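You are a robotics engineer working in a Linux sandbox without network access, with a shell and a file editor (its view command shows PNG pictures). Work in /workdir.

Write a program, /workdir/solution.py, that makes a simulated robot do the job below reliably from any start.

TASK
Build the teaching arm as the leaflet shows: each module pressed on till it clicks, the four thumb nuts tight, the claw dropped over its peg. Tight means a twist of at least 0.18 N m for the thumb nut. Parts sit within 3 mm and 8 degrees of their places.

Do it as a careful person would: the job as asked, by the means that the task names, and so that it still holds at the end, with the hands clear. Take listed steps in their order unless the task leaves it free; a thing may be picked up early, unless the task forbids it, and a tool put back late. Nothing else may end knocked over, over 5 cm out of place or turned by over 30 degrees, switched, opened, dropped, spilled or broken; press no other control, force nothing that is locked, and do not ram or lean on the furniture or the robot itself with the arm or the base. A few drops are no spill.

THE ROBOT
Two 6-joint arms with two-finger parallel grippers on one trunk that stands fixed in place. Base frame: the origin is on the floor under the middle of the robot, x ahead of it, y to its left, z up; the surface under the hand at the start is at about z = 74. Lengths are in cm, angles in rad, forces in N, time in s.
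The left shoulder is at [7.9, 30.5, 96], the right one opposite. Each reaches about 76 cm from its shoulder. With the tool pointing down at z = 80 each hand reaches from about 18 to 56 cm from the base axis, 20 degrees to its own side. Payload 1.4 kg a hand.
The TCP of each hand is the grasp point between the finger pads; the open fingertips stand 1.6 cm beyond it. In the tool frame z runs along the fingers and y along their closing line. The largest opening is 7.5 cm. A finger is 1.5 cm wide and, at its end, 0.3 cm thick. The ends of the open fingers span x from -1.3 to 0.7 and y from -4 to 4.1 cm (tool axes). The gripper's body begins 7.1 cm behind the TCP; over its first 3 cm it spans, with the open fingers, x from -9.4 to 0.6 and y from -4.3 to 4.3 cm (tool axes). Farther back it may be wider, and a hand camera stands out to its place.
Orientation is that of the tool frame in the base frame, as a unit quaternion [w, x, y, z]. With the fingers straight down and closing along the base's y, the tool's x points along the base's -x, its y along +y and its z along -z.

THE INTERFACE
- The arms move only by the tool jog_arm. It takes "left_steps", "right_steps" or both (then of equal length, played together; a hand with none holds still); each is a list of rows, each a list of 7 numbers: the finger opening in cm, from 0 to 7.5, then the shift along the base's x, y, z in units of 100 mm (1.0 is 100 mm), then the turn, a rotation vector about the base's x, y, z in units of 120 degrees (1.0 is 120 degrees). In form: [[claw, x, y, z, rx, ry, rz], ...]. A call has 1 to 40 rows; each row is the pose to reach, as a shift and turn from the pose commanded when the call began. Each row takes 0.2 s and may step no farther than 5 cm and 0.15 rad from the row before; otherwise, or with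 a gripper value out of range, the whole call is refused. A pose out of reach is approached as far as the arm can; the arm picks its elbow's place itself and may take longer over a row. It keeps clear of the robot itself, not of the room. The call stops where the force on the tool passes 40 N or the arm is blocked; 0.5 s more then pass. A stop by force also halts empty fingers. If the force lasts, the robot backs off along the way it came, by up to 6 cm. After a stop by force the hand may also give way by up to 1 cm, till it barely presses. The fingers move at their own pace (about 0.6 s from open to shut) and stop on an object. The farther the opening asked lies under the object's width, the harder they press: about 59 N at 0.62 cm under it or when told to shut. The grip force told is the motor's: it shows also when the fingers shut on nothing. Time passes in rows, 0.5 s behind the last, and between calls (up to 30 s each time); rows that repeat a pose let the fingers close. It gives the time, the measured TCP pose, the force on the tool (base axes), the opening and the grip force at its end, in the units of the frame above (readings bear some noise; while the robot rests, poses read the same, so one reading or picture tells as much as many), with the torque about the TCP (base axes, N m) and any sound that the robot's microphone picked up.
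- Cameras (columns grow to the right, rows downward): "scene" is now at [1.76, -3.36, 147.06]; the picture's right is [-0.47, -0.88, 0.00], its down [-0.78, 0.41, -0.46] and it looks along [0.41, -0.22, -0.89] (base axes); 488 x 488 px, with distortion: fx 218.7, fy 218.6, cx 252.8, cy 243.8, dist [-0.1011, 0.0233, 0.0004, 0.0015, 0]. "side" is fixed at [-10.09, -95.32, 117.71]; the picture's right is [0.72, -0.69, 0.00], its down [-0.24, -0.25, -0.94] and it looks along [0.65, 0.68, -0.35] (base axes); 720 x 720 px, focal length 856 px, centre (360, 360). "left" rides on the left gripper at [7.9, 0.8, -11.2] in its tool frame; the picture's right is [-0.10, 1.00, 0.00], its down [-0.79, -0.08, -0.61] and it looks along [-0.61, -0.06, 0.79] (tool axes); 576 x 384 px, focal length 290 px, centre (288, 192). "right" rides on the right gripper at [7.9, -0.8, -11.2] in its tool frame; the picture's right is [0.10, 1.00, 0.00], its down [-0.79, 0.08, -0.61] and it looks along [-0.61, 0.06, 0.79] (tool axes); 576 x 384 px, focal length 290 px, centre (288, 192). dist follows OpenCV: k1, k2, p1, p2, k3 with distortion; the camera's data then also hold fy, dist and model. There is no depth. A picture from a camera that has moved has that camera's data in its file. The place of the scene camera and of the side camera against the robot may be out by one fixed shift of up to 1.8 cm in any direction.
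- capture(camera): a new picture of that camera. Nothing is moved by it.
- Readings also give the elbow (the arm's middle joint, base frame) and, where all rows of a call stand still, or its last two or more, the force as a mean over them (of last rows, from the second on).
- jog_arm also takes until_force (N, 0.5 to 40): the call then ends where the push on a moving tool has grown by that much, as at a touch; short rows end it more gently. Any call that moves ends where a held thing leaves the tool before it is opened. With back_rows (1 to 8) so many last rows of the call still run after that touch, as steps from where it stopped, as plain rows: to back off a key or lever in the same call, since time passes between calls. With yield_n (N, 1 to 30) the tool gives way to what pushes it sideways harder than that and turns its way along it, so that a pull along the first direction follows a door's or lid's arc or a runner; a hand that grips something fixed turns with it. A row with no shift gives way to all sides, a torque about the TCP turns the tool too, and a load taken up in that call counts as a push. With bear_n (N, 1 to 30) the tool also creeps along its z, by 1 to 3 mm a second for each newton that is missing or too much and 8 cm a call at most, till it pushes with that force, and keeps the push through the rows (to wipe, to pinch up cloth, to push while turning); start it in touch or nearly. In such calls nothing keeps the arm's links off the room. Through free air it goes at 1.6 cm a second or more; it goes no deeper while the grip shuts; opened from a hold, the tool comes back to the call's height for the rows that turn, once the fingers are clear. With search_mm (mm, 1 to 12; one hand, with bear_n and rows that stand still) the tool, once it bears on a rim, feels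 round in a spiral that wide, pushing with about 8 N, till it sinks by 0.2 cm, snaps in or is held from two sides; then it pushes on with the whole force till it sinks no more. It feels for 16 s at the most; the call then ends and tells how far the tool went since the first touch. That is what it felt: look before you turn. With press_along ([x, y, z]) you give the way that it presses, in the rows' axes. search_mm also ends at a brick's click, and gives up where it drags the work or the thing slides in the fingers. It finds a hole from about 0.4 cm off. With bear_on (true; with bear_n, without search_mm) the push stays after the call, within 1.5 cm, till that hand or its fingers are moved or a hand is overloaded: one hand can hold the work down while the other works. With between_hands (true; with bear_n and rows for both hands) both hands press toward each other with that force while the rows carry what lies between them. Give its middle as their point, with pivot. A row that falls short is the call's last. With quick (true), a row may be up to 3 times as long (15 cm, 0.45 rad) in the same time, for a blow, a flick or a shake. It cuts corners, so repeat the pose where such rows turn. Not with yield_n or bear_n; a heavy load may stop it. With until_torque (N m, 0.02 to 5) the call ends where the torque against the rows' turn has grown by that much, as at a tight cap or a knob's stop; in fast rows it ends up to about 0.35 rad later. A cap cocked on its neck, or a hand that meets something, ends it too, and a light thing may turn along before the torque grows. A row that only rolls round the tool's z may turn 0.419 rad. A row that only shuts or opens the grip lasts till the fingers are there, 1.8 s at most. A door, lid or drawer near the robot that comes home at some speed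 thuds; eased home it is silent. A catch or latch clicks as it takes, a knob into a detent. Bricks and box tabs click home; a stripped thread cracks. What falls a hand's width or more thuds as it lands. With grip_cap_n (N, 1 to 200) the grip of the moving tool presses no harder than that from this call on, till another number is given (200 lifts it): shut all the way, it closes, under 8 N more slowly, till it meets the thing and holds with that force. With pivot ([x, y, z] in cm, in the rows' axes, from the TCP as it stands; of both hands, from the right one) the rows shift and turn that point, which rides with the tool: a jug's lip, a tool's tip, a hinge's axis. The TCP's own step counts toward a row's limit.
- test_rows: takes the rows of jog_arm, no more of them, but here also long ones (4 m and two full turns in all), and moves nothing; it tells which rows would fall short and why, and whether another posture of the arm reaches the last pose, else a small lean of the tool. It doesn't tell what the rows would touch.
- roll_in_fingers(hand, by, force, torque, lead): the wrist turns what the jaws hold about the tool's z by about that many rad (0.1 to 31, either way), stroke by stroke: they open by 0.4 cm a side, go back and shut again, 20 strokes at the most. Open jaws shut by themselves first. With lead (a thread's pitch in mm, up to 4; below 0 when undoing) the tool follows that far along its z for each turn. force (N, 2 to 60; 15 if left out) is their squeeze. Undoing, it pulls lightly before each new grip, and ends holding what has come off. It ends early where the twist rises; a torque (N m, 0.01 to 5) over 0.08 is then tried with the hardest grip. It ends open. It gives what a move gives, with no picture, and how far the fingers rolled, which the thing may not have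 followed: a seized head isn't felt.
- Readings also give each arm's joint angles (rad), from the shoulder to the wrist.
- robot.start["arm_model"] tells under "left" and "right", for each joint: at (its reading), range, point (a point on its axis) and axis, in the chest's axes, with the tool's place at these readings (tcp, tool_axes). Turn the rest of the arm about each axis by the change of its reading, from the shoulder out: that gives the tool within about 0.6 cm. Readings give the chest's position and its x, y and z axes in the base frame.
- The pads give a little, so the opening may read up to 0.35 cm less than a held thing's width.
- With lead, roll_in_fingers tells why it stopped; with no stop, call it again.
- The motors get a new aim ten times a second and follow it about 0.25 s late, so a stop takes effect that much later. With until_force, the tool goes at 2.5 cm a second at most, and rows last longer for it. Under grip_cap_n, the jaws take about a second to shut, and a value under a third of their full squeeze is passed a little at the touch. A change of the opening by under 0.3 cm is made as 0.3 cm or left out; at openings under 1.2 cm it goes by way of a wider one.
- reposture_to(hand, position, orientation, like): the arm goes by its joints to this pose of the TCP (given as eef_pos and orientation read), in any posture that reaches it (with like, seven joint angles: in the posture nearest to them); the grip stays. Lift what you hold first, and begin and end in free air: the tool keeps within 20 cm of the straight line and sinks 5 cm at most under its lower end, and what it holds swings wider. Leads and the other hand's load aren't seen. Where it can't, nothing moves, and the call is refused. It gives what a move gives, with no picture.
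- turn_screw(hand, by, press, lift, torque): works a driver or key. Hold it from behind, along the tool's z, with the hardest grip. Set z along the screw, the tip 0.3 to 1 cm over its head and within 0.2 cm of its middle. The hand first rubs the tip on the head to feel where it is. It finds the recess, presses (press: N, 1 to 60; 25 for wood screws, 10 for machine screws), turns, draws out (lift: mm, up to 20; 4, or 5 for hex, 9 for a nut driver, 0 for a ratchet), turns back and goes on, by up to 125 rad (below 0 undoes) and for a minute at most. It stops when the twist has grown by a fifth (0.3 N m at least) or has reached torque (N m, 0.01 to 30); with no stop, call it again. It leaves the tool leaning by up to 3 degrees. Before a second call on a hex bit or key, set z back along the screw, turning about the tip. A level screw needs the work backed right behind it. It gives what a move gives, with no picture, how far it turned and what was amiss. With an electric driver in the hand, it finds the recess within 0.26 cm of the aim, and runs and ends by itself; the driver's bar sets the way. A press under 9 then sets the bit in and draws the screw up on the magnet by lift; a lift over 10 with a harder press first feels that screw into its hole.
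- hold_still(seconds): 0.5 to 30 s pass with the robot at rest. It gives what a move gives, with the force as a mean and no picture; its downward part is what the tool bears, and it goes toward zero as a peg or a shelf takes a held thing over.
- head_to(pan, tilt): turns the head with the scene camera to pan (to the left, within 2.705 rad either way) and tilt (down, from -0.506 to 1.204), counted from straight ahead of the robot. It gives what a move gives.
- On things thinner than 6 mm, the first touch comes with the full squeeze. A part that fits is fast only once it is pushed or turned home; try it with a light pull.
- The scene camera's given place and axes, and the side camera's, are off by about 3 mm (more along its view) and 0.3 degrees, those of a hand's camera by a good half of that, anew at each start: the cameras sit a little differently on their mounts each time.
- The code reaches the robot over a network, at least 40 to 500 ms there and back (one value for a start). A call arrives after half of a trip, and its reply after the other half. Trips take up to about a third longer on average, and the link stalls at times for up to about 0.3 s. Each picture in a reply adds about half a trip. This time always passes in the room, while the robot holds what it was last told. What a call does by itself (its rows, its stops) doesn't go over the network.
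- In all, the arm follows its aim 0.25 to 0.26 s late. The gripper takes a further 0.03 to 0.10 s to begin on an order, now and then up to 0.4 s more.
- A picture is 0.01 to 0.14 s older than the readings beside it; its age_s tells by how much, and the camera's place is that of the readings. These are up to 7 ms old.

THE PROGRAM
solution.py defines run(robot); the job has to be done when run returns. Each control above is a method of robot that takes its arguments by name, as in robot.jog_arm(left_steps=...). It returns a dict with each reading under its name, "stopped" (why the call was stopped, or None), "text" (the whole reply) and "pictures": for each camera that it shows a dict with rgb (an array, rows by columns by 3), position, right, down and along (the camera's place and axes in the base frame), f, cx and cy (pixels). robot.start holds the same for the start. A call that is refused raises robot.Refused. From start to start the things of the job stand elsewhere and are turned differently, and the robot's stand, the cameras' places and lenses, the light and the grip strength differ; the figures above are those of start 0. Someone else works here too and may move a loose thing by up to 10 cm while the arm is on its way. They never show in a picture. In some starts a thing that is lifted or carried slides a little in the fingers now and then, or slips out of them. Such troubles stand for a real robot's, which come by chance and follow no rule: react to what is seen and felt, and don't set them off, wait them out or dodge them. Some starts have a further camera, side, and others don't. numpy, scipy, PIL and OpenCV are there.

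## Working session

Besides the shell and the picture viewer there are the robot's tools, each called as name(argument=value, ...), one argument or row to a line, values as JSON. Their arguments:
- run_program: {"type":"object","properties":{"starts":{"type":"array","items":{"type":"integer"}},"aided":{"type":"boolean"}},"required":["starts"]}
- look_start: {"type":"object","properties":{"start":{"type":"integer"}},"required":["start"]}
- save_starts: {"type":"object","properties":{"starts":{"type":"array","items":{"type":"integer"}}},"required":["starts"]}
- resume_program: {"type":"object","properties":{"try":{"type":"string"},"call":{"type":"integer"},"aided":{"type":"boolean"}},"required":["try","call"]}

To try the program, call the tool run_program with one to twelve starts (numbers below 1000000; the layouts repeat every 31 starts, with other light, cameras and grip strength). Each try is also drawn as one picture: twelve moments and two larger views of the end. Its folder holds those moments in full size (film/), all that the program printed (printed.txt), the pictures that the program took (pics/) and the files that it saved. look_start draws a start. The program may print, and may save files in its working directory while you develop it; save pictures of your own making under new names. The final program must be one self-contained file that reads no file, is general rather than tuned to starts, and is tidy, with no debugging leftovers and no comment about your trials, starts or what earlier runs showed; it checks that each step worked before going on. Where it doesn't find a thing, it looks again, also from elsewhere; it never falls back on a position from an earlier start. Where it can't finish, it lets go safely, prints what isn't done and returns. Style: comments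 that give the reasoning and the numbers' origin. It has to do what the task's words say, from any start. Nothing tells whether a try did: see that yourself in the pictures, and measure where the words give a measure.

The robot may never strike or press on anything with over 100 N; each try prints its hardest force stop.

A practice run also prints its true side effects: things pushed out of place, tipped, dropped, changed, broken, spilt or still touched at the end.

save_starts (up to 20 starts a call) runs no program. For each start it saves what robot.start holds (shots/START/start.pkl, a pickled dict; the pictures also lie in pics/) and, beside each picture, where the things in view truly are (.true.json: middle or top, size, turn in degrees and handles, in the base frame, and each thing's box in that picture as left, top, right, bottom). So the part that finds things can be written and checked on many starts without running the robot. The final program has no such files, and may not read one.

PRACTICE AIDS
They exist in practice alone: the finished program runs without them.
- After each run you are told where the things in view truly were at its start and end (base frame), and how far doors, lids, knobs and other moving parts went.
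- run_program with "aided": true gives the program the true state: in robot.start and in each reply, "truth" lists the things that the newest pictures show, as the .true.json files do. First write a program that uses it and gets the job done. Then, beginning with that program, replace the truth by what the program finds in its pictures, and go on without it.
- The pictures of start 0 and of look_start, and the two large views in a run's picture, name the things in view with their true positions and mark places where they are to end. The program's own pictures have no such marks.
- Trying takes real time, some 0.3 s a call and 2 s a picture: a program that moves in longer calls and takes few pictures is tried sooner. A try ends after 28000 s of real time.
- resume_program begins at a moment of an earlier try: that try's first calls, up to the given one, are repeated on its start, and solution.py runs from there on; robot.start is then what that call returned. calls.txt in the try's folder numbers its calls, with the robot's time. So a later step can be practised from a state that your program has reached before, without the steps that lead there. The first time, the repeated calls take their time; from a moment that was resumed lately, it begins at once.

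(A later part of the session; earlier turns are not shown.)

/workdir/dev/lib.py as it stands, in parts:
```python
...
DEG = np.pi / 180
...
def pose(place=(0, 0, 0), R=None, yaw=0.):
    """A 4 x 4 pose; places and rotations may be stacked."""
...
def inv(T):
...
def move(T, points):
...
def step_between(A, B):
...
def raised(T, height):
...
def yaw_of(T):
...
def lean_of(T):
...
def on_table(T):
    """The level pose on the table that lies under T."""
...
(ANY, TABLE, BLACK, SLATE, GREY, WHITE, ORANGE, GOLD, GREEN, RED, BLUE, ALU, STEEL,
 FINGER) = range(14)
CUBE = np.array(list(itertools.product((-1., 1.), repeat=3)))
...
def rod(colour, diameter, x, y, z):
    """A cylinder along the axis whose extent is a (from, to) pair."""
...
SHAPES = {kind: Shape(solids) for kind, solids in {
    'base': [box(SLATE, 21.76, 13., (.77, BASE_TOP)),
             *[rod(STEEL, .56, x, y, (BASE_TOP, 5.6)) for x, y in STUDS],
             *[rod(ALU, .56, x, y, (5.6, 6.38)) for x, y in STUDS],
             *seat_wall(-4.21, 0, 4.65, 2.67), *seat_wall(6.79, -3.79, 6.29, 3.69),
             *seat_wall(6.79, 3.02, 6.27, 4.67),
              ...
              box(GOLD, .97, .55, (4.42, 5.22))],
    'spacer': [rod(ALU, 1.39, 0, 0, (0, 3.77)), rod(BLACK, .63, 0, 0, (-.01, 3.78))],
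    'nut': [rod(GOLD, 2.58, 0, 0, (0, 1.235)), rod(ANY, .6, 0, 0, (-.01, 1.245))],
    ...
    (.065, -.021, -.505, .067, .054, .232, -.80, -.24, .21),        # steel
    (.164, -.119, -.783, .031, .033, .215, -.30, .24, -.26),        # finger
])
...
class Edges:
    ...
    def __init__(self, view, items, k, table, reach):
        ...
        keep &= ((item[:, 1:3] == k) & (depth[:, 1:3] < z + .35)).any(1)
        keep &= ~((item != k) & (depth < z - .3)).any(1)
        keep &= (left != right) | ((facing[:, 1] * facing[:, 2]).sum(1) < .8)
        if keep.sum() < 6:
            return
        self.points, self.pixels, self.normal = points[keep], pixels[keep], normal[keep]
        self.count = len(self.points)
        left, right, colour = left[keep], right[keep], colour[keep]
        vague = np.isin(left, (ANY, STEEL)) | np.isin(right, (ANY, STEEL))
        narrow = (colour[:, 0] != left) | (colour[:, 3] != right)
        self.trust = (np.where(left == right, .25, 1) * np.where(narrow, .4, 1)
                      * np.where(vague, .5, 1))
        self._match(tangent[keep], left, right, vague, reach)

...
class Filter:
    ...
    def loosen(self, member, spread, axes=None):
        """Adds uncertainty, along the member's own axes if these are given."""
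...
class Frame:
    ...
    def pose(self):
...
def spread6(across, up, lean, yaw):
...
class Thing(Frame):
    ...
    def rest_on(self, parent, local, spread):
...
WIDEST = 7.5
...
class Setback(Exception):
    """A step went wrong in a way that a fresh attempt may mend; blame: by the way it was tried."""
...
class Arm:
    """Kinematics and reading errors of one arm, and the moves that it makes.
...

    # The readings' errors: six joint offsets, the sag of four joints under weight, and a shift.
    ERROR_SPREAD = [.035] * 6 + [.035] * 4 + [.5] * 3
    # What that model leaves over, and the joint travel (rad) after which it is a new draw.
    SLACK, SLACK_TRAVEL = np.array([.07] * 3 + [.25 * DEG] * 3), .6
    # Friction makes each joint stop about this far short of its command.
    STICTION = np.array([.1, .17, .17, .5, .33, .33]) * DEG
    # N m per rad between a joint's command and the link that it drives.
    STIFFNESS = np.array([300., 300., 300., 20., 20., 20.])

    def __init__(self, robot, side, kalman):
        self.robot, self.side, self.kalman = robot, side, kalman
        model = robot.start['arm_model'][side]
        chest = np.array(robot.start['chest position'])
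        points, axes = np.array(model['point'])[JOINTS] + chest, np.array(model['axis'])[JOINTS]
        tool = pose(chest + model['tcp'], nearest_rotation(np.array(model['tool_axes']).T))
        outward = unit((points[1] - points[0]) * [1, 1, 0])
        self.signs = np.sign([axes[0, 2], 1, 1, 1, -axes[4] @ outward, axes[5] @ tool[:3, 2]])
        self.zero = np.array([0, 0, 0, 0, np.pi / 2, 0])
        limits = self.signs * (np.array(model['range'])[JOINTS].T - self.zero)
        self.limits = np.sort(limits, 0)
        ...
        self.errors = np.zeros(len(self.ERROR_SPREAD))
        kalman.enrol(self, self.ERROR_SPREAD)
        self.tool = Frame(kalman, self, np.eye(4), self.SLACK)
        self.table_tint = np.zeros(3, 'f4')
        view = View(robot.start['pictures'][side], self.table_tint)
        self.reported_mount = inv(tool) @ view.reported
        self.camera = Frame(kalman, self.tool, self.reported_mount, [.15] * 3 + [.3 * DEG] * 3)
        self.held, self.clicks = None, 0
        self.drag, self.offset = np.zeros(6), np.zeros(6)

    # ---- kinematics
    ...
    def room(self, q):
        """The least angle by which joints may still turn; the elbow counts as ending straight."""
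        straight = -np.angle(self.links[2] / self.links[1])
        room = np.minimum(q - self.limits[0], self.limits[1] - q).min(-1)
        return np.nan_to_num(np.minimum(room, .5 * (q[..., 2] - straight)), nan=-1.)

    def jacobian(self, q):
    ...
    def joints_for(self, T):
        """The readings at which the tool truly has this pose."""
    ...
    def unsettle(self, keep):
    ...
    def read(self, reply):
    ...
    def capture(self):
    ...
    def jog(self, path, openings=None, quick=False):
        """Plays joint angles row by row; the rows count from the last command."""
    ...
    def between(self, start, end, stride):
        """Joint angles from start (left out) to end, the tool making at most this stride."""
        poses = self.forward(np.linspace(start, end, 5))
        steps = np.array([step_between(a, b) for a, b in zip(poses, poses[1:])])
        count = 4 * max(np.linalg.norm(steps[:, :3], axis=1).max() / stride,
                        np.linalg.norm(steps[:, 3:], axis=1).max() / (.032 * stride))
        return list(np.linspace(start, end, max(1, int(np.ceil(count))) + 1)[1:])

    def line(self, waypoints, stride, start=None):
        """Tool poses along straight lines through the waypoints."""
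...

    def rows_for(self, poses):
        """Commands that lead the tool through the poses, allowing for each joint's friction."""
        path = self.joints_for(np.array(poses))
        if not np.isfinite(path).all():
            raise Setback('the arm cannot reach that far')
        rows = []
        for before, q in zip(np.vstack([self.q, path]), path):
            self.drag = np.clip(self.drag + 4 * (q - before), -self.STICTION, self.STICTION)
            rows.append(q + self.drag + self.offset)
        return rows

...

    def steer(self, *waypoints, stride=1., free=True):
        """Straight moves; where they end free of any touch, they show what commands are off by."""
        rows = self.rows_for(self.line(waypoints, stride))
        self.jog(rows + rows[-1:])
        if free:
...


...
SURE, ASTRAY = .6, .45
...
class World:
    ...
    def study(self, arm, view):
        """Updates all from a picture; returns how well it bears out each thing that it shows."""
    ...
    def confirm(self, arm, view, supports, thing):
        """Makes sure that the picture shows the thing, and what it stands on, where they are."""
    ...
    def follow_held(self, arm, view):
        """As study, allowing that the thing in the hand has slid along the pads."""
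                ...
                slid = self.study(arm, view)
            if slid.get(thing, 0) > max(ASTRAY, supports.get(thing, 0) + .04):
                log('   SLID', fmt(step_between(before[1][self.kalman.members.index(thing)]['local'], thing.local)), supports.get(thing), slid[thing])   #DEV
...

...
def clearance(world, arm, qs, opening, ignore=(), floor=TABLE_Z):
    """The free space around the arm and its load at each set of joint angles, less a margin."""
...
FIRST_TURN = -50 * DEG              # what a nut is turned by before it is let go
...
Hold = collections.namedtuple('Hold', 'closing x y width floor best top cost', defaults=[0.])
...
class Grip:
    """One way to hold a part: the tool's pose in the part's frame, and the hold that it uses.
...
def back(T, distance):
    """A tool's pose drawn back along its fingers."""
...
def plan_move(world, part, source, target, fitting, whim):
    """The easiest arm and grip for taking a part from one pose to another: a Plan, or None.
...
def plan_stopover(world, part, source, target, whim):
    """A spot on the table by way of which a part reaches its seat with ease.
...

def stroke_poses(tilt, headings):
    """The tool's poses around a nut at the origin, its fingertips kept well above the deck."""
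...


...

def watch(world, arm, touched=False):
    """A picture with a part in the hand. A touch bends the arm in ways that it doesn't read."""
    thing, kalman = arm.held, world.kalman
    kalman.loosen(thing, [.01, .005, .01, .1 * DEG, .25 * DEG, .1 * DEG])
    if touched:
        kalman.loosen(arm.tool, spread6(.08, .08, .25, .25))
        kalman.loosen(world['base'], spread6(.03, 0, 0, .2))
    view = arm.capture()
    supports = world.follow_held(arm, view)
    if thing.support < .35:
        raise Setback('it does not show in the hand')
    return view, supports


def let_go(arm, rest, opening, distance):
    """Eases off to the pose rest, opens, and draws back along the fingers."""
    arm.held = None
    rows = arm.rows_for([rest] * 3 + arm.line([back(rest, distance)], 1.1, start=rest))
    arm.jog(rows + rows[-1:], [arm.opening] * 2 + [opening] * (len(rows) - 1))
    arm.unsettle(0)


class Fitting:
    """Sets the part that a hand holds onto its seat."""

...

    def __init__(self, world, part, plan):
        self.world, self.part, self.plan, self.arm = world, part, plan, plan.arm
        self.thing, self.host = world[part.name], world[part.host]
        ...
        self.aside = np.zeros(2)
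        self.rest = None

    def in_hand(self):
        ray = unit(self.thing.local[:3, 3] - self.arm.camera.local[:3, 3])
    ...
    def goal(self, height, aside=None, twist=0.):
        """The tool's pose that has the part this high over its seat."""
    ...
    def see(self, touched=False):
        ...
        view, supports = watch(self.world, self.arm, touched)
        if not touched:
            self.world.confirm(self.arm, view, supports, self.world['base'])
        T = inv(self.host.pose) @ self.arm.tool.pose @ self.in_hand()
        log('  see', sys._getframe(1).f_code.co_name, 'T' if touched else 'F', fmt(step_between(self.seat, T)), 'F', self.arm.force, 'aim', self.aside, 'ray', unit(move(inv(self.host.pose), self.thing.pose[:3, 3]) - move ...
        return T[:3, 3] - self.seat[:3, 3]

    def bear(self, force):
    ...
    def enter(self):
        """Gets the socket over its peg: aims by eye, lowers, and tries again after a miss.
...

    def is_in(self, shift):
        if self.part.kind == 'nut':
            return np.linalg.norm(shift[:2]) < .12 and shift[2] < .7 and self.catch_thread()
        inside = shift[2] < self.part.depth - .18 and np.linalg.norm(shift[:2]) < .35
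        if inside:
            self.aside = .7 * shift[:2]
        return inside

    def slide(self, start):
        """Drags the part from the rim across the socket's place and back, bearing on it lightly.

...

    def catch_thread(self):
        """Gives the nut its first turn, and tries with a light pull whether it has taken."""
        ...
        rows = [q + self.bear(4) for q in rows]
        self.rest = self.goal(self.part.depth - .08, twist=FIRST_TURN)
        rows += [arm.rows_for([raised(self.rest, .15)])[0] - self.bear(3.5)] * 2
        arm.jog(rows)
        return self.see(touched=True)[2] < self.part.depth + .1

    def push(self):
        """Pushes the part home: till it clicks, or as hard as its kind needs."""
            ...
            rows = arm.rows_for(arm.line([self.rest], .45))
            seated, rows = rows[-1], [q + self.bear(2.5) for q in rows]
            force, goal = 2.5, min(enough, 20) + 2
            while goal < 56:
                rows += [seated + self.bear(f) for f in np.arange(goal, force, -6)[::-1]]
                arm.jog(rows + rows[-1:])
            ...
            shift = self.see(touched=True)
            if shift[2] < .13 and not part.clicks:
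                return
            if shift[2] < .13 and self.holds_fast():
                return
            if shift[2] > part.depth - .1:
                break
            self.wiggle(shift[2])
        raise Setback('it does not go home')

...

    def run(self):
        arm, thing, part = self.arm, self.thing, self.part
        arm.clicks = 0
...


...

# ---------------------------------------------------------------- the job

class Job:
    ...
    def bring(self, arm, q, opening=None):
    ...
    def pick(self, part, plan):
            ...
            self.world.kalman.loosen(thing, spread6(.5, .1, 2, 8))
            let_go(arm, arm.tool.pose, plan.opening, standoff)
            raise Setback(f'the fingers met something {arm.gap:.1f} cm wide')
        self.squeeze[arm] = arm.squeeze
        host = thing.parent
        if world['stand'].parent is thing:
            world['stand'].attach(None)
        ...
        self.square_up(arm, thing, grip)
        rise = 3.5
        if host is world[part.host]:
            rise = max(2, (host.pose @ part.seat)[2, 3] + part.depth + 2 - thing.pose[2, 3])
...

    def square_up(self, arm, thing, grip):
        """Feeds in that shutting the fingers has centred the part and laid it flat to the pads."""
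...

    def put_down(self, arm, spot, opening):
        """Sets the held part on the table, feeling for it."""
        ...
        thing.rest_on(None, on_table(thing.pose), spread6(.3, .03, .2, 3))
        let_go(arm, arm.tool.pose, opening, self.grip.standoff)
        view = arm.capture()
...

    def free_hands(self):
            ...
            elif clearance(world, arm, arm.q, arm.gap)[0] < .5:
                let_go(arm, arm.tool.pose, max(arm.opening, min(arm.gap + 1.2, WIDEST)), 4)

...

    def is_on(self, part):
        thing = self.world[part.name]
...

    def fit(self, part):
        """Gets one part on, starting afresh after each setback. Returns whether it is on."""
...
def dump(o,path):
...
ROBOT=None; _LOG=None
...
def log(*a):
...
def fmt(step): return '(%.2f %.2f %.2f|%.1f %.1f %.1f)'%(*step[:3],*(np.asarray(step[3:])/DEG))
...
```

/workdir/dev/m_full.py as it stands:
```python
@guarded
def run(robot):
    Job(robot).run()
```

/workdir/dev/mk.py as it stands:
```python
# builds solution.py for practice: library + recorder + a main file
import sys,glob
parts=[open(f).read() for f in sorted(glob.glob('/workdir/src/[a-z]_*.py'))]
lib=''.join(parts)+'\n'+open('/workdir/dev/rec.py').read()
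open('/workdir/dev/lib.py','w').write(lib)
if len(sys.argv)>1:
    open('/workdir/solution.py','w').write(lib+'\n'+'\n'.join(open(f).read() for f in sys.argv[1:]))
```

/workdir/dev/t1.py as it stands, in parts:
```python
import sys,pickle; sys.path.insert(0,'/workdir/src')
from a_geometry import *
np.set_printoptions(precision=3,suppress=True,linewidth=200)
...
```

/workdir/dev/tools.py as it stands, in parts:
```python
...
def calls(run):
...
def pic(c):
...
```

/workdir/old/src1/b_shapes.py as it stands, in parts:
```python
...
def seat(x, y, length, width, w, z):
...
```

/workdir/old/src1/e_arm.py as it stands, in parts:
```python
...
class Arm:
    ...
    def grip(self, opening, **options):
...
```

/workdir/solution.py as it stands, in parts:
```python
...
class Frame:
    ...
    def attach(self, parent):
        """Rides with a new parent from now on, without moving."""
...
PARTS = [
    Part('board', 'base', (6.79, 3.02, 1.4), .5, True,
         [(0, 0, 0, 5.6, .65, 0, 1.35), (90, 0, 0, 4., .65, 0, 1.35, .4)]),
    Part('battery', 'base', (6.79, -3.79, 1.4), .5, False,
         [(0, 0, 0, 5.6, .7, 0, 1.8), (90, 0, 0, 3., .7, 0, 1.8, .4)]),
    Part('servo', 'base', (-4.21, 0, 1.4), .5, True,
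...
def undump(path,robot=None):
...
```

```bash
cd /workdir; cp -r src old/src_020; python - <<'E'
import re
def sub(path, old, new, count=1):
    s=open(path).read()
    assert s.count(old)>=1, (path, old)
    open(path,'w').write(s.replace(old,new) if count==0 else s.replace(old,new,count))
A,B,C,E_,F,G,H=['src/'+n+'.py' for n in ('a_geometry','b_shapes','c_vision','e_arm','f_world','g_plan','h_job')]
sub(A,""" FINGER) = range(14)""",""" MIRROR, FINGER) = range(15)""")
sub(B,"'spacer': [rod(ALU,","'spacer': [rod(MIRROR,")
sub(C,"""    (.164, -.119, -.783,""","""    (.110, -.080, -.250, .060, .060, .330, -.80, .20, -.20),        # what mirrors its surroundings
    (.164, -.119, -.783,""")
sub(C,"vague = np.isin(left, (ANY, STEEL)) | np.isin(right, (ANY, STEEL))","vague = np.isin([left, right], (ANY, STEEL, MIRROR)).any(0)")
sub(E_,'''        """The least angle by which joints may still turn; the elbow counts as ending straight."""
        straight = -np.angle(self.links[2] / self.links[1])
        room = np.minimum(q - self.limits[0], self.limits[1] - q).min(-1)
        return np.nan_to_num(np.minimum(room, .5 * (q[..., 2] - straight)), nan=-1.)
''','''        """The least angle by which joints may still turn; the elbow ends just short of straight."""
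        room = np.minimum(q - self.limits[0], self.limits[1] - q).min(-1)
        return np.nan_to_num(np.minimum(room, .5 * (self.crook(q) - .06)), nan=-1.)

    def crook(self, q):
        """How far the elbow is from straight."""
        return q[..., 2] + np.angle(self.links[2] / self.links[1])
''')
sub(E_,'''    STIFFNESS = np.array([300., 300., 300., 20., 20., 20.])
''','''    STIFFNESS = np.array([300., 300., 300., 20., 20., 20.])
    # This near to straight, the elbow may turn only so far a row: if it goes faster, the hand is
    # up to 3 cm from where it reads for a second or two.
    STRETCHED, STRETCHED_STEP = .48, 1.6 * DEG
''')
sub(E_,'''        return list(np.linspace(start, end, max(1''','''        if min(self.crook(start), self.crook(end)) < self.STRETCHED:
            count = max(count, abs(end[2] - start[2]) / self.STRETCHED_STEP)
        return list(np.linspace(start, end, max(1''')
sub(E_,'''        self.drag, self.offset = np.zeros(6), np.zeros(6)
''','''        self.drag, self.offset = np.zeros(6), np.zeros(6)
''')
sub(E_,'''    def rows_for(self, poses):
        """Commands that lead the tool through the poses, allowing for each joint's friction."""''','''    def rows_for(self, poses, friction=1.):
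        """Commands that lead the tool through the poses, allowing for each joint's friction."""''')
sub(E_,'''        rows = []
        for before, q in zip(np.vstack([self.q, path]), path):
            self.drag = np.clip(self.drag + 4 * (q - before), -self.STICTION, self.STICTION)''','''        rows, most = [], friction * self.STICTION
        for before, q in zip(np.vstack([self.q, path]), path):
            self.drag = np.clip(self.drag + 4 * (q - before), -most, most)''')
sub(E_,'''    def steer(self, *waypoints, stride=1., free=True):''','''    def steer(self, *waypoints, stride=1., free=True, friction=1.):''')
sub(E_,'''rows = self.rows_for(self.line(waypoints, stride))''','''rows = self.rows_for(self.line(waypoints, stride), friction)''')
sub(F,"if slid.get(thing, 0) > max(ASTRAY, supports.get(thing, 0) + .04):","if slid.get(thing, 0) > max(SURE - .05, supports.get(thing, 0) + .04):")

s=open(G).read(); i=s.index('def stroke_poses')
open(G,'w').write(s[:i]+'''class Swing:
    """How a hand swings about a nut's axis: clockwise from the first heading to the last.

    Upright, the hand reaches only the near studs; the farther it is tilted, the wider the circle
    that the wrist has to go round.
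    """

    HOLD = Hold(None, 0, 0, 2.5, .35, 0, 0)         # with the fingertips well above the deck

    def __init__(self, arm, tilt):
        self.arm, self.grip = arm, Grip(SHAPES['nut'], self.HOLD, 0, tilt)
        # The lagging joints cut that circle by about 2 mm at this many radians a row.
        self.stride = 18.5 * DEG * min(1, np.sqrt(.25 / np.sin(tilt)))
        self.first = self.last = 0.

    def at(self, place, heading):
        return pose(place, yaw=heading) @ self.grip.pose

    def lay_out(self, world, nut, place, opening, crook):
        """Finds the widest range with room for the hand and the elbow crooked at least so far."""
        way = place - self.arm.foot
        headings = np.arctan2(way[1], way[0]) + np.arange(100, -101, -5) * DEG
        qs = self.arm.joints_for(self.at(place, headings))
        able = (self.arm.room(qs) > .08) & (self.arm.crook(qs) > crook)
        if able.sum() > 6:
            able[able] = clearance(world, self.arm, qs[able], opening, ignore=[nut]) > 0
        runs = [list(run) for ok, run in itertools.groupby(range(len(able)), able.item) if ok]
        self.first, self.last = headings[max(runs, key=len, default=[0])][[0, -1]]
        return self.first - self.last > 29 * DEG

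    def seconds(self):
        """The time for seven turns; a stroke loses some 15 degrees to lag, 1.6 s to the fingers."""
        sweep = self.first - self.last
        return 14 * np.pi / (sweep - 15 * DEG) * (.4 * sweep / self.stride + 1.6)


def plan_swing(world, nut, place, opening, last_arm):
    """The swing that runs a nut down soonest, with a bent elbow and little tilt if it can."""
    for crook in (Arm.STRETCHED + .05, .35, 0):
        swings = [Swing(arm, tilt * DEG) for arm in world.arms for tilt in range(5, 56, 5)]
        swings = [swing for swing in swings if swing.lay_out(world, nut, place, opening, crook)]
        if swings:
            return min(swings, key=lambda swing: swing.seconds() + 60 * swing.grip.tilt
                       + 12 * (swing.arm is not last_arm))
    raise Setback('no hand has room to turn it')
''')

s=open(H).read()
i,j=s.index('def watch('),s.index('class Fitting')
s=s[:i]+'''def watch(world, arm, touched=False):
    """A picture with a part in the hand. A touch bends the arm in ways that it doesn't read."""
    thing, kalman = arm.held, world.kalman
    kalman.loosen(thing, [.01, .005, .01, .1 * DEG, .25 * DEG, .1 * DEG])
    if touched:
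        kalman.loosen(arm.tool, spread6(.08, .08, .25, .25))
        kalman.loosen(world['base'], spread6(.03, 0, 0, .2))
    view = arm.capture()
    return view, world.follow_held(arm, view)


def let_go(arm, opening, distance, rest=None, ease=None):
    """Opens and draws back along the fingers from the pose rest, after easing to a command."""
    arm.held = None
    rest, ease = arm.tool.pose if rest is None else rest, arm.aim if ease is None else ease
    poses = np.array(arm.line([back(rest, distance)], 1.1, start=rest))
    rows = [ease] * 3 + arm.rows_for(poses[arm.room(arm.joints_for(poses)) > -.05])
    arm.jog(rows + rows[-1:], [arm.opening] * 2 + [opening] * (len(rows) - 1))
    arm.unsettle(0)


'''+s[j:]
s=s.replace('''        self.rest = None

    def in_hand''','''        # Whether the part is on its peg, and the pose and command at which the hand leaves it.
        self.engaged, self.rest, self.ease = False, None, None

    def in_hand''')
s=s.replace('''        if not touched:
            self.world.confirm(self.arm, view, supports, self.world['base'])
''','''        if not touched:
            self.world.confirm(self.arm, view, supports, self.world['base'])
        if self.thing.support < .3 and not self.engaged:
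            raise Setback('it does not show in the hand')
''')
i,j=s.index('    def is_in('),s.index('    def slide(')
s=s[:i]+'''    def is_in(self, shift):
        if self.part.kind == 'nut':
            return np.linalg.norm(shift[:2]) < .12 and shift[2] < .7 and self.catch_thread()
        self.engaged = shift[2] < self.part.depth - .18 and np.linalg.norm(shift[:2]) < .35
        if self.engaged:
            self.aside = .7 * shift[:2]
        return self.engaged

'''+s[j:]
s=s.replace('''        self.rest = self.goal(self.part.depth - .08, twist=FIRST_TURN)
        rows += [arm.rows_for([raised(self.rest, .15)])[0] - self.bear(3.5)] * 2
        arm.jog(rows)
        return self.see(touched=True)[2] < self.part.depth + .1
''','''        self.rest, self.ease = self.goal(self.part.depth - .08, twist=FIRST_TURN), rows[-1]
        self.engaged, self.ease = True, rows[-1] - self.bear(4)
        arm.jog(rows + [arm.rows_for([raised(self.rest, .15)])[0] - self.bear(3.5)] * 2)
        self.engaged = self.see(touched=True)[2] < self.part.depth + .1
        return self.engaged
''').replace('''        self.rest, self.ease = self.goal(self.part.depth - .08, twist=FIRST_TURN), rows[-1]
''','''        self.rest = self.goal(self.part.depth - .08, twist=FIRST_TURN)
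''')
s=s.replace('''            seated, rows = rows[-1], [q + self.bear(2.5) for q in rows]
''','''            # Friction leaves the hand bearing a little at that command, so it can't undo a click.
            self.ease, rows = rows[-1], [q + self.bear(2.5) for q in rows]
''').replace("[seated + self.bear(","[self.ease + self.bear(")
s=s.replace('''            if shift[2] < .13 and not part.clicks:
                return
''','''            # A spacer drops the last bit by itself.
            if shift[2] < (.7 if part.kind == 'spacer' else .13) and not part.clicks:
                return
''').replace('''            if shift[2] > part.depth - .1:
                break
''','''            if shift[2] > part.depth - .1:
                self.engaged = False
                break
''')
i,j=s.index('    def run(self):\n        arm, thing, part'),s.index('# ---------------------------------------------------------------- the job')
s=s[:i]+'''    def leave(self, height, doubt):
        """Lets go of the part on its peg, and looks at how high it has stayed."""
        thing = self.thing
        thing.rest_on(self.host, raised(self.seat, height), spread6(.07, doubt, .7, 1.5))
        self.world.kalman.loosen(self.world['base'], spread6(.1, 0, 0, .6))
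        let_go(self.arm, self.plan.release, self.plan.grip.standoff - 1, self.rest, self.ease)
        support = self.world.study(self.arm, self.arm.capture()).get(thing, SURE)
        log('  released', fmt(step_between(self.seat, thing.local)), round(float(support), 2), 'clicks', self.arm.clicks)   #DEV
        # A click is proof enough, and a spacer can't leave its stud.
        if support < .3 and not self.arm.clicks and self.part.kind != 'spacer':
            thing.found = False
            raise Setback('it does not show on its seat')

    def run(self):
        arm, part = self.arm, self.part
        arm.clicks = 0
        try:
            if not self.engaged:
                self.enter()
            if part.kind != 'nut':
                self.push()
        except Setback:
            # Moving off with a part that is on its peg would drag the whole base along.
            if self.engaged:
                self.rest = self.ease = None
                self.leave(part.depth if part.kind == 'nut' else min(part.depth / 2, .5), .3)
            else:
                arm.steer(raised(arm.tool.pose, 2.), free=False)
            raise
        self.leave(part.depth - .08 if part.kind == 'nut' else 0, .15)


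# ---------------------------------------------------------------- running a nut down

class Tightening:
    """Turns a nut that has caught its thread, stroke by stroke, till it is tight.

    The pads slip on the nut at about 0.012 N m for each newton of squeeze. That limits the twist
    to less than what would turn the whole base on the table (about 0.6 N m).
    """

    WIDTH, OPEN = 2.45, 3.8
    # A free nut reads up to 0.13 N m from the joints' friction; tight is 0.18 more than that.
    FREE, TIGHT = .17, .33
    # In long sweeps the joints trail their commands by this much more than in small steps.
    FRICTION = 1.8

    def __init__(self, world, part, swing, squeeze):
        self.world, self.part, self.swing, self.arm = world, part, swing, swing.arm
        self.nut, self.squeeze = world[part.name], squeeze
        self.middle = self.heading = (swing.first + swing.last) / 2

    def opening_for(self, force):
        """The squeeze is full at 0.62 cm under the width."""
        return self.WIDTH - .62 * force / self.squeeze

    def height(self):
        return self.nut.local[2, 3] - self.part.seat[2, 3]

    def at(self, heading):
        place = move(self.world['base'].pose, raised(self.part.seat, max(self.height(), 0))[:3, 3])
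        return self.swing.at(place, heading)

    def arc(self, end):
        """The headings of the rows that swing the hand on to this one."""
        count = int(np.ceil(abs(end - self.heading) / self.swing.stride))
        headings, self.heading = np.linspace(self.heading, end, count + 1)[1:], end
        return list(headings)

    def play(self, headings, openings=None):
        self.arm.jog(self.arm.rows_for(self.at(np.array(headings)), self.FRICTION), openings, True)

    def see(self):
        world, arm = self.world, self.arm
        world.kalman.loosen(self.nut, spread6(.01, .08, .2, 0))
        world.kalman.loosen(arm.tool, spread6(.08, .08, .25, .25))
        world.kalman.loosen(world['base'], spread6(.1, 0, 0, .6))
        view = arm.capture()
        world.confirm(arm, view, world.study(arm, view), self.nut)
        log('  nut %.2f'%self.height(), 'tq', arm.torque, 'grip', arm.squeeze, arm.gap, 'F', arm.force, 'off', fmt(step_between(self.at(self.heading), arm.tool.pose)), 'base', world['base'].pose[:2, 3], '%.1f'%(yaw_of(world['base'].pose) / DEG))   #DEV
        if self.nut.parent is not world['base'] or lean_of(self.nut.pose) > .2:
            raise Setback('it has come off its stud')

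    def stroke(self, first, last, force, count=1):
        """Opens, swings back, grips and turns; it ends still gripping, so the twist can be read."""
        headings, openings = [], []
        for _ in range(count):
            returning = [self.heading, *self.arc(first)]
            turning = [first, *self.arc(last), last]
            headings += returning + turning
            openings += [self.OPEN] * len(returning) + [self.opening_for(force)] * len(turning)
        self.play(headings, openings)

    def prove(self, force):
        """Turns on in small steps with a firmer grip; returns the greatest twist that it meets."""
        self.stroke(self.middle + 15 * DEG, self.middle + 5 * DEG, force)
        twists = [self.arm.torque[2]]
        while max(twists) < self.TIGHT and len(twists) < 8 and self.heading > self.swing.last:
            if len(twists) >= 3 and max(twists) < self.FREE:
                break
            self.play(self.arc(self.heading - 5 * DEG))
            twists.append(self.arm.torque[2])
        log('  prove', force, np.array(twists), self.arm.squeeze)   #DEV
        return max(twists)

    def run_down(self):
        arm, swing, force = self.arm, self.swing, 40
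        sweep = swing.first - swing.last
        count = int(np.clip(220 * DEG / sweep, 1, 4))
        # Three times the seven turns of the thread are allowed for.
        for round_ in range(int(42 * np.pi / sweep / count)):
            self.stroke(swing.first, swing.last, 27, count if round_ else 1)
            self.see()
            # The pictures give the height to about a turn of the 0.8 mm thread.
            if self.height() < .13 and (arm.torque[2] > self.FREE or round_ % 2) or (
                    self.height() < .3 and arm.torque[2] > .22):
                twist = self.prove(force)
                if twist >= self.TIGHT:
                    return
                force += 8 * (twist > .22)
        raise Setback('it does not get tight')

    def run(self):
        arm = self.arm
        self.see()
        try:
            arm.steer(back(self.at(self.heading), 3.5), self.at(self.heading), friction=self.FRICTION)
            self.see()
            self.run_down()
        finally:
            # Opening before anything else, as the least turn back would slacken it.
            let_go(arm, self.OPEN, 3.5)
        self.see()


'''+s[j:]
s=s.replace("let_go(arm, arm.tool.pose, plan.opening, standoff)","let_go(arm, plan.opening, standoff)")
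s=s.replace("let_go(arm, arm.tool.pose, opening, self.grip.standoff)","let_go(arm, opening, self.grip.standoff)")
s=s.replace("let_go(arm, arm.tool.pose, max(arm.opening, min(arm.gap + 1.2, WIDEST)), 4)","let_go(arm, max(arm.opening, min(arm.gap + 1.2, WIDEST)), 4)")
s=s.replace('''        host = thing.parent
        if world['stand']''','''        if world['stand']''')
i,j=s.index('        rise = 3.5\n'),s.index('    def square_up')
s=s[:i]+'''
    def lift(self, arm, rise):
        world, thing = self.world, arm.held
        arm.steer(raised(arm.tool.pose, rise), stride=1.2)
        world.kalman.loosen(thing, [.04, .01, .04, .1 * DEG, .4 * DEG, .1 * DEG])
        before = thing.local   #DEV
        watch(world, arm)
        log('  lifted', fmt(step_between(before, thing.local)), round(float(thing.support), 2), arm.gap)   #DEV

'''+s[j:]
i,j=s.index('    def is_on('),s.index('    def fit(')
s=s[:i]+'''    def height_on(self, part):
        """How high a part stands over its seat; infinite if it is somewhere else."""
        thing = self.world[part.name]
        shift = (inv(self.world[part.host].pose) @ thing.pose)[:3, 3] - part.seat[:3, 3]
        return shift[2] if thing.known and np.linalg.norm(shift[:2]) < .3 else np.inf

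    def is_on(self, part):
        return -.5 < self.height_on(part) < (.75 if part.kind == 'nut' else .26)

    def set_on(self, part):
        """Takes a part to its seat, by way of the table where that gives a much better grip."""
        world, thing = self.world, self.world[part.name]
        if lean_of(thing.pose) > .5:
            raise Setback('it has toppled over')
        engaged = 0 < self.height_on(part) < part.depth - .1
        for _ in range(3):
            target = world[part.host].pose @ part.seat
            plan = plan_move(world, part, thing.pose, target, True, self.whim)
            cost = plan.cost if plan else np.inf
            stopover = cost > 1.6 and not engaged and plan_stopover(
                world, part, thing.pose, target, self.whim)
            if not stopover or stopover[0] + 1.2 > cost:
                break
            _, spot, plan = stopover
            log('===== stopover', part.name, plan.arm.side, round(plan.grip.heading / DEG), round(plan.grip.tilt / DEG), round(plan.grip.skew / DEG), 'cost %.1f -> %.1f' % (cost, stopover[0]), spot[:2, 3])   #DEV
            self.pick(part, plan)
            self.lift(plan.arm, 3.5)
            self.put_down(plan.arm, on_table(spot @ plan.spin @ plan.grip.pose @ thing.local),
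                          plan.release)
            plan = None
        if not plan:
            raise Setback('no hand can take it to its seat')
        log('=====', part.name, plan.arm.side, round(plan.grip.heading / DEG), round(plan.grip.tilt / DEG), 'cost %.1f' % plan.cost, plan.opening, plan.release)   #DEV
        self.pick(part, plan)
        fitting = Fitting(world, part, plan, engaged)
        if not engaged:
            self.lift(plan.arm, 3.5)
            self.bring(plan.arm, plan.arm.joints_for(fitting.goal(part.depth + 2)))
        fitting.run()

    def tighten(self, part):
        world = self.world
        swing = plan_swing(world, world[part.name], (world['base'].pose @ part.seat)[:3, 3],
                           Tightening.OPEN, self.last_arm)
        arm = swing.arm
        log('===== strokes', part.name, arm.side, 'tilt', round(swing.grip.tilt / DEG), 'sweep', round((swing.first - swing.last) / DEG), 'secs', round(swing.seconds()))   #DEV
        dump(self, f'j{ROBOT.n}_tig{part.name[-1]}.pkl')   #DEV
        tightening = Tightening(world, part, swing, self.squeeze.get(arm, 55.))
        self.bring(arm, arm.joints_for(back(tightening.at(tightening.heading), 4.5)), Tightening.OPEN)
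        tightening.run()

'''+s[j:]
s=s.replace("def __init__(self, world, part, plan):\n        self.world, self.part, self.plan, self.arm","def __init__(self, world, part, plan, engaged):\n        self.world, self.part, self.plan, self.arm")
s=s.replace("self.engaged, self.rest, self.ease = False, None, None","self.engaged, self.rest, self.ease = engaged, None, None")
open(H,'w').write(s)
E
cd dev; python mk.py m_full.py; python names.py; cat t_off.py
```

```text
from tools import *
for s in map(int,sys.argv[1:]):
    W=undump(f'/workdir/dev/W{s}.pkl'); whim=lambda n:np.zeros(n); out=[]; t0=time.time()
    for part in PARTS:
        thing=W[part.name]; target=W[part.host].pose@part.seat; thing.found=True
        plan=plan_move(W,part,thing.pose,target,True,whim); cost=plan.cost if plan else np.inf
        txt=f'{part.name}:'+(f'{plan.arm.side[0]}{round(plan.grip.tilt/DEG)}/{cost:.1f}' if plan else '-')
        if cost>1.6:
            so=plan_stopover(W,part,thing.pose,target,whim); txt+=f' so({round(so[2].grip.tilt/DEG)},{round(so[2].grip.skew/DEG)}){so[0]:.1f}' if so else ' so NONE'
        if W['stand'].parent is thing: W['stand'].attach(None)
        thing.rest_on(W[part.host],part.seat,spread6(.07,.1,.7,1.5))
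        if part.kind=='nut':
            try: a,p=plan_strokes(W,thing,target[:3,3],3.7,None); bad=len(p)<20; txt+=f' t{round(180-lean_of(p[0])/DEG)} sw{5*len(p)-5}'
            except Setback as e: txt+=str(e); bad=1
        if cost>1.6 or part.kind=='nut' and bad: out.append(txt)
    print(s,f'{time.time()-t0:.0f}s','; '.join(out),flush=True)Traceback (most recent call last):
  File "/workdir/dev/names.py", line 2, in <module>
    p=sys.argv[1]
      ~~~~~~~~^^^
IndexError: list index out of range
```

```bash
cd /workdir/dev; python names.py /workdir/solution.py; cat > t_sw.py <<'E'
from tools import *
for s in map(int,sys.argv[1:]):
    W=undump(f'/workdir/dev/W{s}.pkl'); out=[]
    for part in PARTS[:13]:
        thing=W[part.name]; target=W[part.host].pose@part.seat; thing.found=True
        if W['stand'].parent is thing: W['stand'].attach(None)
        thing.rest_on(W[part.host],part.seat,spread6(.07,.1,.7,1.5))
        if part.kind=='nut':
            try:
                w=plan_swing(W,thing,target[:3,3],3.8,None); cr=min(w.arm.crook(w.arm.joints_for(w.at(target[:3,3],np.array([w.first,w.last])))))
                out.append(f'{w.arm.side[0]} t{round(w.grip.tilt/DEG)} sw{round((w.first-w.last)/DEG)} {w.seconds():.0f}s c{cr:.2f}')
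            except Setback as e: out.append(str(e))
    print(s,' | '.join(out),flush=True)
E
python t_sw.py $(seq 0 27) 29
```

```text
unused ['blame', 'io', 'merit', 'persistent_id', 'persistent_load', 'spread', 'undump']
unknown attrs ['Pickler', 'Unpickler', '__traceback__', '_getframe', 'cache', 'closing', 'co_name', 'equations', 'extract_tb', 'f_code', 'flush', 'format_exc', 'groupby', 'jog_arm', 'lineno', 'makedirs', 'namedtuple', 'process_time', 'product', 'release', 'spin', 'top', 'x', 'y']
0 r t10 sw200 81s c0.69 | r t5 sw200 81s c0.97 | r t5 sw200 81s c1.25 | r t5 sw200 81s c1.44
1 r t25 sw110 124s c0.56 | r t15 sw110 107s c0.54 | r t5 sw200 81s c0.89 | r t5 sw200 81s c1.09
2 l t25 sw105 127s c0.54 | l t35 sw90 153s c0.58 | l t5 sw200 81s c0.87 | l t15 sw115 104s c0.55
3 l t30 sw100 138s c0.59 | r t25 sw120 119s c0.55 | l t10 sw200 81s c0.65 | r t5 sw200 81s c0.88
4 l t40 sw105 147s c0.55 | r t40 sw100 150s c0.59 | l t15 sw125 100s c0.53 | r t15 sw110 107s c0.54
5 l t40 sw95 154s c0.54 | r t30 sw100 138s c0.56 | l t20 sw120 111s c0.54 | r t10 sw200 81s c0.63
6 l t35 sw100 145s c0.57 | r t35 sw100 145s c0.54 | l t10 sw200 81s c0.55 | r t20 sw130 107s c0.56
7 l t30 sw110 132s c0.53 | r t15 sw140 94s c0.53 | l t10 sw200 81s c0.71 | r t5 sw200 81s c1.04
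8 l t5 sw200 81s c0.78 | l t20 sw140 104s c0.54 | l t5 sw200 81s c1.30 | l t5 sw200 81s c1.04
9 r t40 sw100 150s c0.59 | r t15 sw105 109s c0.53 | l t20 sw120 111s c0.54 | r t5 sw200 81s c0.92
10 l t30 sw115 129s c0.54 | r t25 sw110 124s c0.56 | l t10 sw200 81s c0.73 | r t5 sw200 81s c0.85
11 r t5 sw200 81s c0.85 | r t5 sw200 81s c0.91 | r t5 sw200 81s c1.36 | r t5 sw200 81s c1.41
12 l t25 sw100 131s c0.55 | r t15 sw115 104s c0.55 | r t10 sw200 81s c0.59 | r t5 sw200 81s c1.07
13 l t15 sw130 98s c0.54 | l t30 sw110 132s c0.59 | l t5 sw200 81s c1.10 | l t10 sw200 81s c0.71
14 l t10 sw200 81s c0.62 | l t25 sw110 124s c0.55 | l t5 sw200 81s c1.21 | l t5 sw200 81s c0.81
15 l t20 sw100 122s c0.54 | r t35 sw120 133s c0.54 | l t5 sw200 81s c0.93 | r t10 sw200 81s c0.63
16 l t50 sw100 160s c0.54 | r t55 sw90 172s c0.60 | l t25 sw100 131s c0.56 | r t35 sw100 145s c0.59
17 l t40 sw100 150s c0.55 | r t35 sw80 164s c0.53 | l t20 sw125 109s c0.54 | r t20 sw120 111s c0.54
18 l t15 sw135 96s c0.53 | r t30 sw105 135s c0.53 | l t5 sw200 81s c1.07 | r t10 sw200 81s c0.66
19 l t20 sw110 116s c0.55 | r t25 sw95 135s c0.53 | l t5 sw200 81s c0.99 | r t10 sw200 81s c0.66
20 l t25 sw115 122s c0.54 | r t35 sw110 138s c0.57 | l t5 sw200 81s c0.80 | r t10 sw200 81s c0.63
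21 l t30 sw95 142s c0.53 | r t30 sw100 138s c0.56 | l t10 sw200 81s c0.65 | r t15 sw155 90s c0.53
22 l t10 sw200 81s c0.69 | l t25 sw120 119s c0.55 | l t5 sw200 81s c1.24 | l t5 sw200 81s c0.86
23 l t50 sw90 168s c0.57 | r t45 sw95 159s c0.54 | l t35 sw120 133s c0.53 | r t25 sw115 122s c0.53
24 l t15 sw105 109s c0.54 | r t20 sw125 109s c0.54 | l t5 sw200 81s c1.03 | r t5 sw200 81s c0.97
25 l t35 sw95 148s c0.54 | r t35 sw120 133s c0.53 | l t15 sw145 93s c0.54 | r t10 sw200 81s c0.64
26 l t30 sw105 135s c0.54 | r t25 sw105 127s c0.55 | l t10 sw200 81s c0.58 | r t5 sw200 81s c0.86
27 l t15 sw145 93s c0.54 | l t30 sw110 132s c0.60 | l t5 sw200 81s c1.12 | l t10 sw200 81s c0.71
29 l t25 sw110 124s c0.54 | r t20 sw120 111s c0.56 | l t5 sw200 81s c0.84 | r t5 sw200 81s c0.98
```

```bash
cd /workdir/dev; cat > t_sp.py <<'E'
# replays the recorded calls of a run from a snapshot with the present code (pictures only matter)
from tools import *
import lib
class Replay:
    class Refused(Exception): pass
    def __init__(s,run,n): s.start,s.L=calls(run); s.n=n; s.clock=0
    def __getattr__(s,name):
        def call(**kw):
            c=s.L[s.n]; s.n+=1
            if c[1]!=name: raise SystemExit(f'diverged at {s.n}')
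            d=dict(c[3])
            if name=='capture': k,p=pic(c); d['pictures']={k:p}
            return d
        return call
def go(run,snap_):
    n=int(snap_[1:].split('_')[0]); r=Replay(run,n); job=undump(f'/workdir/runs/{run}/{snap_}.pkl',r)
    lib.ROBOT=r; lib._LOG=sys.stdout; lib.dump=lambda *a:None
    os.makedirs('/workdir/runs/tmp',exist_ok=True); os.chdir('/workdir/runs/tmp')
    try: job.set_on(PARTS[len(job.done)])
    except (SystemExit,Setback,IndexError) as e: print(e)
if __name__=='__main__':
    for a in sys.argv[1:]: go(*a.split(':'))
E
python t_sp.py 020_start31:j90_spa1 020_start31:j107_spa2 020_start32:j136_spa1 | awk '/look/{match($0,/spacer [0-9]:[0-9.]*/); s=$0; o=""; while(match(s,/spacer [0-9]:[0-9.]*/)){o=o" "substr(s,RSTART+7,RLENGTH-7); s=substr(s,RSTART+RLENGTH)}; print $1,o; next}{print}' | cut -c1-90
```

```text
[90 0s] ===== spacer 1 right 120 15 cost 0.0 3.8 2.8
[92  1:0.77 2:0.75 3:0.69 4:0.75
[92 0s]   approach (0.62 0.80 -4.53|0.6 0.4 0.2) moved (-0.01 -0.01 -0.00|0.0 0.0 0.0)
[94  1:0.76 2:0.69 3:0.69 4:0.74
[94 0s]   approach (0.28 0.34 -2.11|-0.1 0.6 0.0) moved (-0.01 -0.01 0.00|0.0 0.0 -0.0)
[95 0s]   gripped 1.29 59.1 [-6.7 -4.   1. ] (-0.02 -0.02 0.00|-0.2 -0.1 0.0)
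[97  1:0.74 2:0.69 3:0.70 4:0.74
[97 0s]   lifted (0.02 0.01 -0.02|-0.0 -0.2 0.0) 0.74 1.29
[99  1:0.75
[99 0s]   see enter F (-0.09 0.09 6.79|-0.1 0.0 -0.7) F [ 4.6  1.8 -0.9] aim [0. 0.] ray [
[101  1:0.75
[101 0s]   see enter F (-0.09 0.09 5.93|0.4 0.1 -0.4) F [2.5 0.4 0.9] aim [0. 0.] ray [-0.
[103  1:0.74
[103 0s]   see enter T (-0.07 0.10 4.67|0.2 0.1 0.4) F [-1.2 -0.2  2.2] aim [0. 0.] ray [-
[104 0s]   push 2 [-1.7 -0.1  4.7] 0 (-0.11 -0.05 -0.08|0.2 0.3 0.4)
[105  1:0.49
[105  1:0.50
[105 0s]   see push T (-0.01 0.01 -0.03|-0.2 0.0 0.3) F [-1.7 -0.1  4.7] aim [-0.05  0.07]
[107  1:0.63
[107 0s]   released (0.00 0.01 0.02|-0.0 -0.0 0.0) 0.63 clicks 0
[107 0s] ===== spacer 2 right 120 20 cost 0.1 3.8 2.8
[109  2:0.75 3:0.74 4:0.74
[109 0s]   approach (1.37 0.97 -4.57|0.0 -0.2 -0.6) moved (0.00 -0.00 0.00|0.0 0.0 -0.0)
[111  2:0.68 3:0.62 4:0.74
[111 0s]   approach (0.39 0.48 -1.87|-0.1 -0.0 -0.2) moved (-0.00 -0.00 0.00|-0.0 0.0 -0.0
[112 0s]   gripped 1.29 59.3 [-5.8 -4.3  1.1] (-0.02 0.05 -0.11|-0.0 -0.3 0.5)
[114  2:0.72 3:0.69 4:0.74
[114 0s]   lifted (0.01 0.01 -0.02|-0.1 -0.2 0.0) 0.72 1.29
[116  1:0.63 2:0.77
[116 0s]   see enter F (0.13 -0.02 7.32|-0.0 0.0 -0.6) F [0.6 0.1 1.4] aim [0. 0.] ray [-0
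[118  1:0.59 2:0.77
[118 0s]   see enter F (0.01 -0.04 5.47|-0.0 0.1 -0.4) F [-0.1  0.3  2.6] aim [0. 0.] ray 
[120  1:0.64 2:0.74
[120 0s]   see enter T (-0.07 0.06 4.58|-0.1 -0.0 0.2) F [-0.6 -0.8  1.4] aim [0. 0.] ray 
[121 0s]   push 2 [ 2.6 -0.3  8.3] 0 (-0.09 0.02 -0.07|-0.1 0.3 0.3)
[122  1:0.75 2:0.55
[122  1:0.75 2:0.55
[122 0s]   see push T (-0.02 -0.02 -0.01|-0.3 -0.2 0.3) F [ 2.6 -0.3  8.3] aim [-0.05  0.0
diverged at 124
[136 0s] ===== spacer 1 left 75 30 cost 0.4 3.8 2.8
[139  1:0.77 2:0.76 3:0.74 4:0.79
[139 0s]   approach (2.37 -1.13 -4.03|-0.8 -0.7 -0.3) moved (-0.00 -0.01 0.00|-0.0 0.0 -0.
[141  1:0.77 2:0.77 3:0.74
[141 0s]   approach (0.92 -0.41 -2.08|0.1 0.4 -0.1) moved (-0.00 -0.01 -0.00|-0.0 0.0 -0.0
[142 0s]   gripped 1.26 57.9 [-4.3  1.4  1.2] (-0.11 -0.01 -0.23|0.5 0.5 0.1)
[144  1:0.75 2:0.76 3:0.73
[144 0s]   lifted (-0.04 0.00 0.00|-0.1 -0.1 -0.0) 0.75 1.26
[146  1:0.77
[146 0s]   see enter F (0.28 -0.05 7.57|0.2 -0.7 0.1) F [-8.1  5.7 -1.6] aim [0. 0.] ray [
[148  1:0.76
[148 0s]   see enter F (-0.10 -0.16 5.56|0.0 -0.3 0.3) F [ 0.9 -0.8  2.4] aim [0. 0.] ray 
[150  1:0.76
[150 0s]   see enter T (0.02 0.05 4.67|-0.3 0.3 0.1) F [-3.2  2.6  1.1] aim [0. 0.] ray [ 
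[151 0s]   push 2 [-0.2  0.2  5.3] 0 (-0.04 0.10 -0.09|0.4 0.8 -0.0)
[152  1:0.66
[152  1:0.64
[152 0s]   see push T (-0.05 -0.04 0.02|-0.5 0.4 -0.0) F [-0.2  0.2  5.3] aim [0.02 0.04] 
[154  1:0.71
[154 0s]   released (0.00 0.00 0.02|0.0 0.0 -0.0) 0.71 clicks 0
```

```bash
cd /workdir/dev; cat > m_e8.py <<'E'
@guarded
def run(robot):
    job=undump('/workdir/runs/021_start47/j17_set.pkl',robot)
    job.fit(PARTS[len(job.done)])
E
python mk.py m_e8.py
```

```text
(no output)
```

resume_program(
  try="021_start47",
  call=228,
)

```text
start 47: the program ran to its end; ended at 698 s after 97 calls; force stops 0; side effects: none; picture: runs/024_start47/film.png
truly, at the start (base frame, cm): arm base middle [58.8, -0.5, 77.2], turned -90.0 degrees; battery pack middle [44.0, -9.1, 74.9], turned -94.0 degrees; spacer middle [53.9, 36.6, 76.7], turned -113.0 degrees; spacer middle [52.0, 32.0, 76.7], turned -113.0 degrees; spacer middle [50.0, 27.4, 76.7], turned -113.0 degrees; spacer middle [48.1, 22.8, 76.7], turned -113.0 degrees; deck plate middle [64.0, 22.2, 75.7], turned -87.0 degrees; claw middle [68.1, -32.1, 75.1], turned -105.0 degrees; control board middle [37.6, -22.0, 75.2], turned -135.0 degrees; radio module middle [52.7, -40.8, 75.0], turned -65.0 degrees; base servo middle [41.3, 13.9, 76.6], turned -82.0 degrees; thumb nut middle [48.8, 38.8, 75.4], turned -113.0 degrees; thumb nut middle [46.8, 34.2, 75.4], turned -113.0 degrees; thumb nut middle [44.9, 29.6, 75.4], turned -113.0 degrees; thumb nut middle [42.9, 25.0, 75.4], turned -113.0 degrees; turret disc middle [54.7, -18.9, 75.1], turned -70.0 degrees
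truly, at the end (base frame, cm): arm base middle [59.8, 0.0, 77.2], turned -94.0 degrees; battery pack middle [55.5, -6.5, 76.3], turned -94.0 degrees; spacer middle [56.2, 0.0, 77.3], turned -154.0 degrees; spacer middle [56.9, 8.9, 77.3], turned -154.0 degrees; spacer middle [63.4, -0.6, 77.3], turned -139.0 degrees; spacer middle [64.0, 8.3, 77.3], turned -124.0 degrees; deck plate middle [60.2, 4.1, 79.5], turned -94.0 degrees; claw middle [68.1, -32.1, 75.1], turned -105.0 degrees; control board middle [62.3, -7.0, 76.6], turned -94.0 degrees; radio module middle [62.2, -8.4, 78.1], turned -94.0 degrees; base servo middle [60.1, 4.2, 78.1], turned -94.0 degrees; thumb nut middle [48.8, 38.8, 75.4], turned -113.0 degrees; thumb nut middle [46.9, 34.2, 75.4], turned -113.0 degrees; thumb nut middle [45.0, 29.6, 75.4], turned -113.0 degrees; thumb nut middle [64.0, 8.4, 80.8], turned -140.0 degrees; turret disc middle [54.7, -18.9, 75.1], turned -70.0 degrees
nut 1: stopped in row 13 (left hand): the held thing left the tool; the commanded pose is now the measured one
nut 1: stopped in row 19 (left hand): the held thing left the tool; the commanded pose is now the measured one
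nut 1: the nut 1 is not where it was
nut 1: the arm cannot reach that far
nut 1: the nut 1 is not where it was
```

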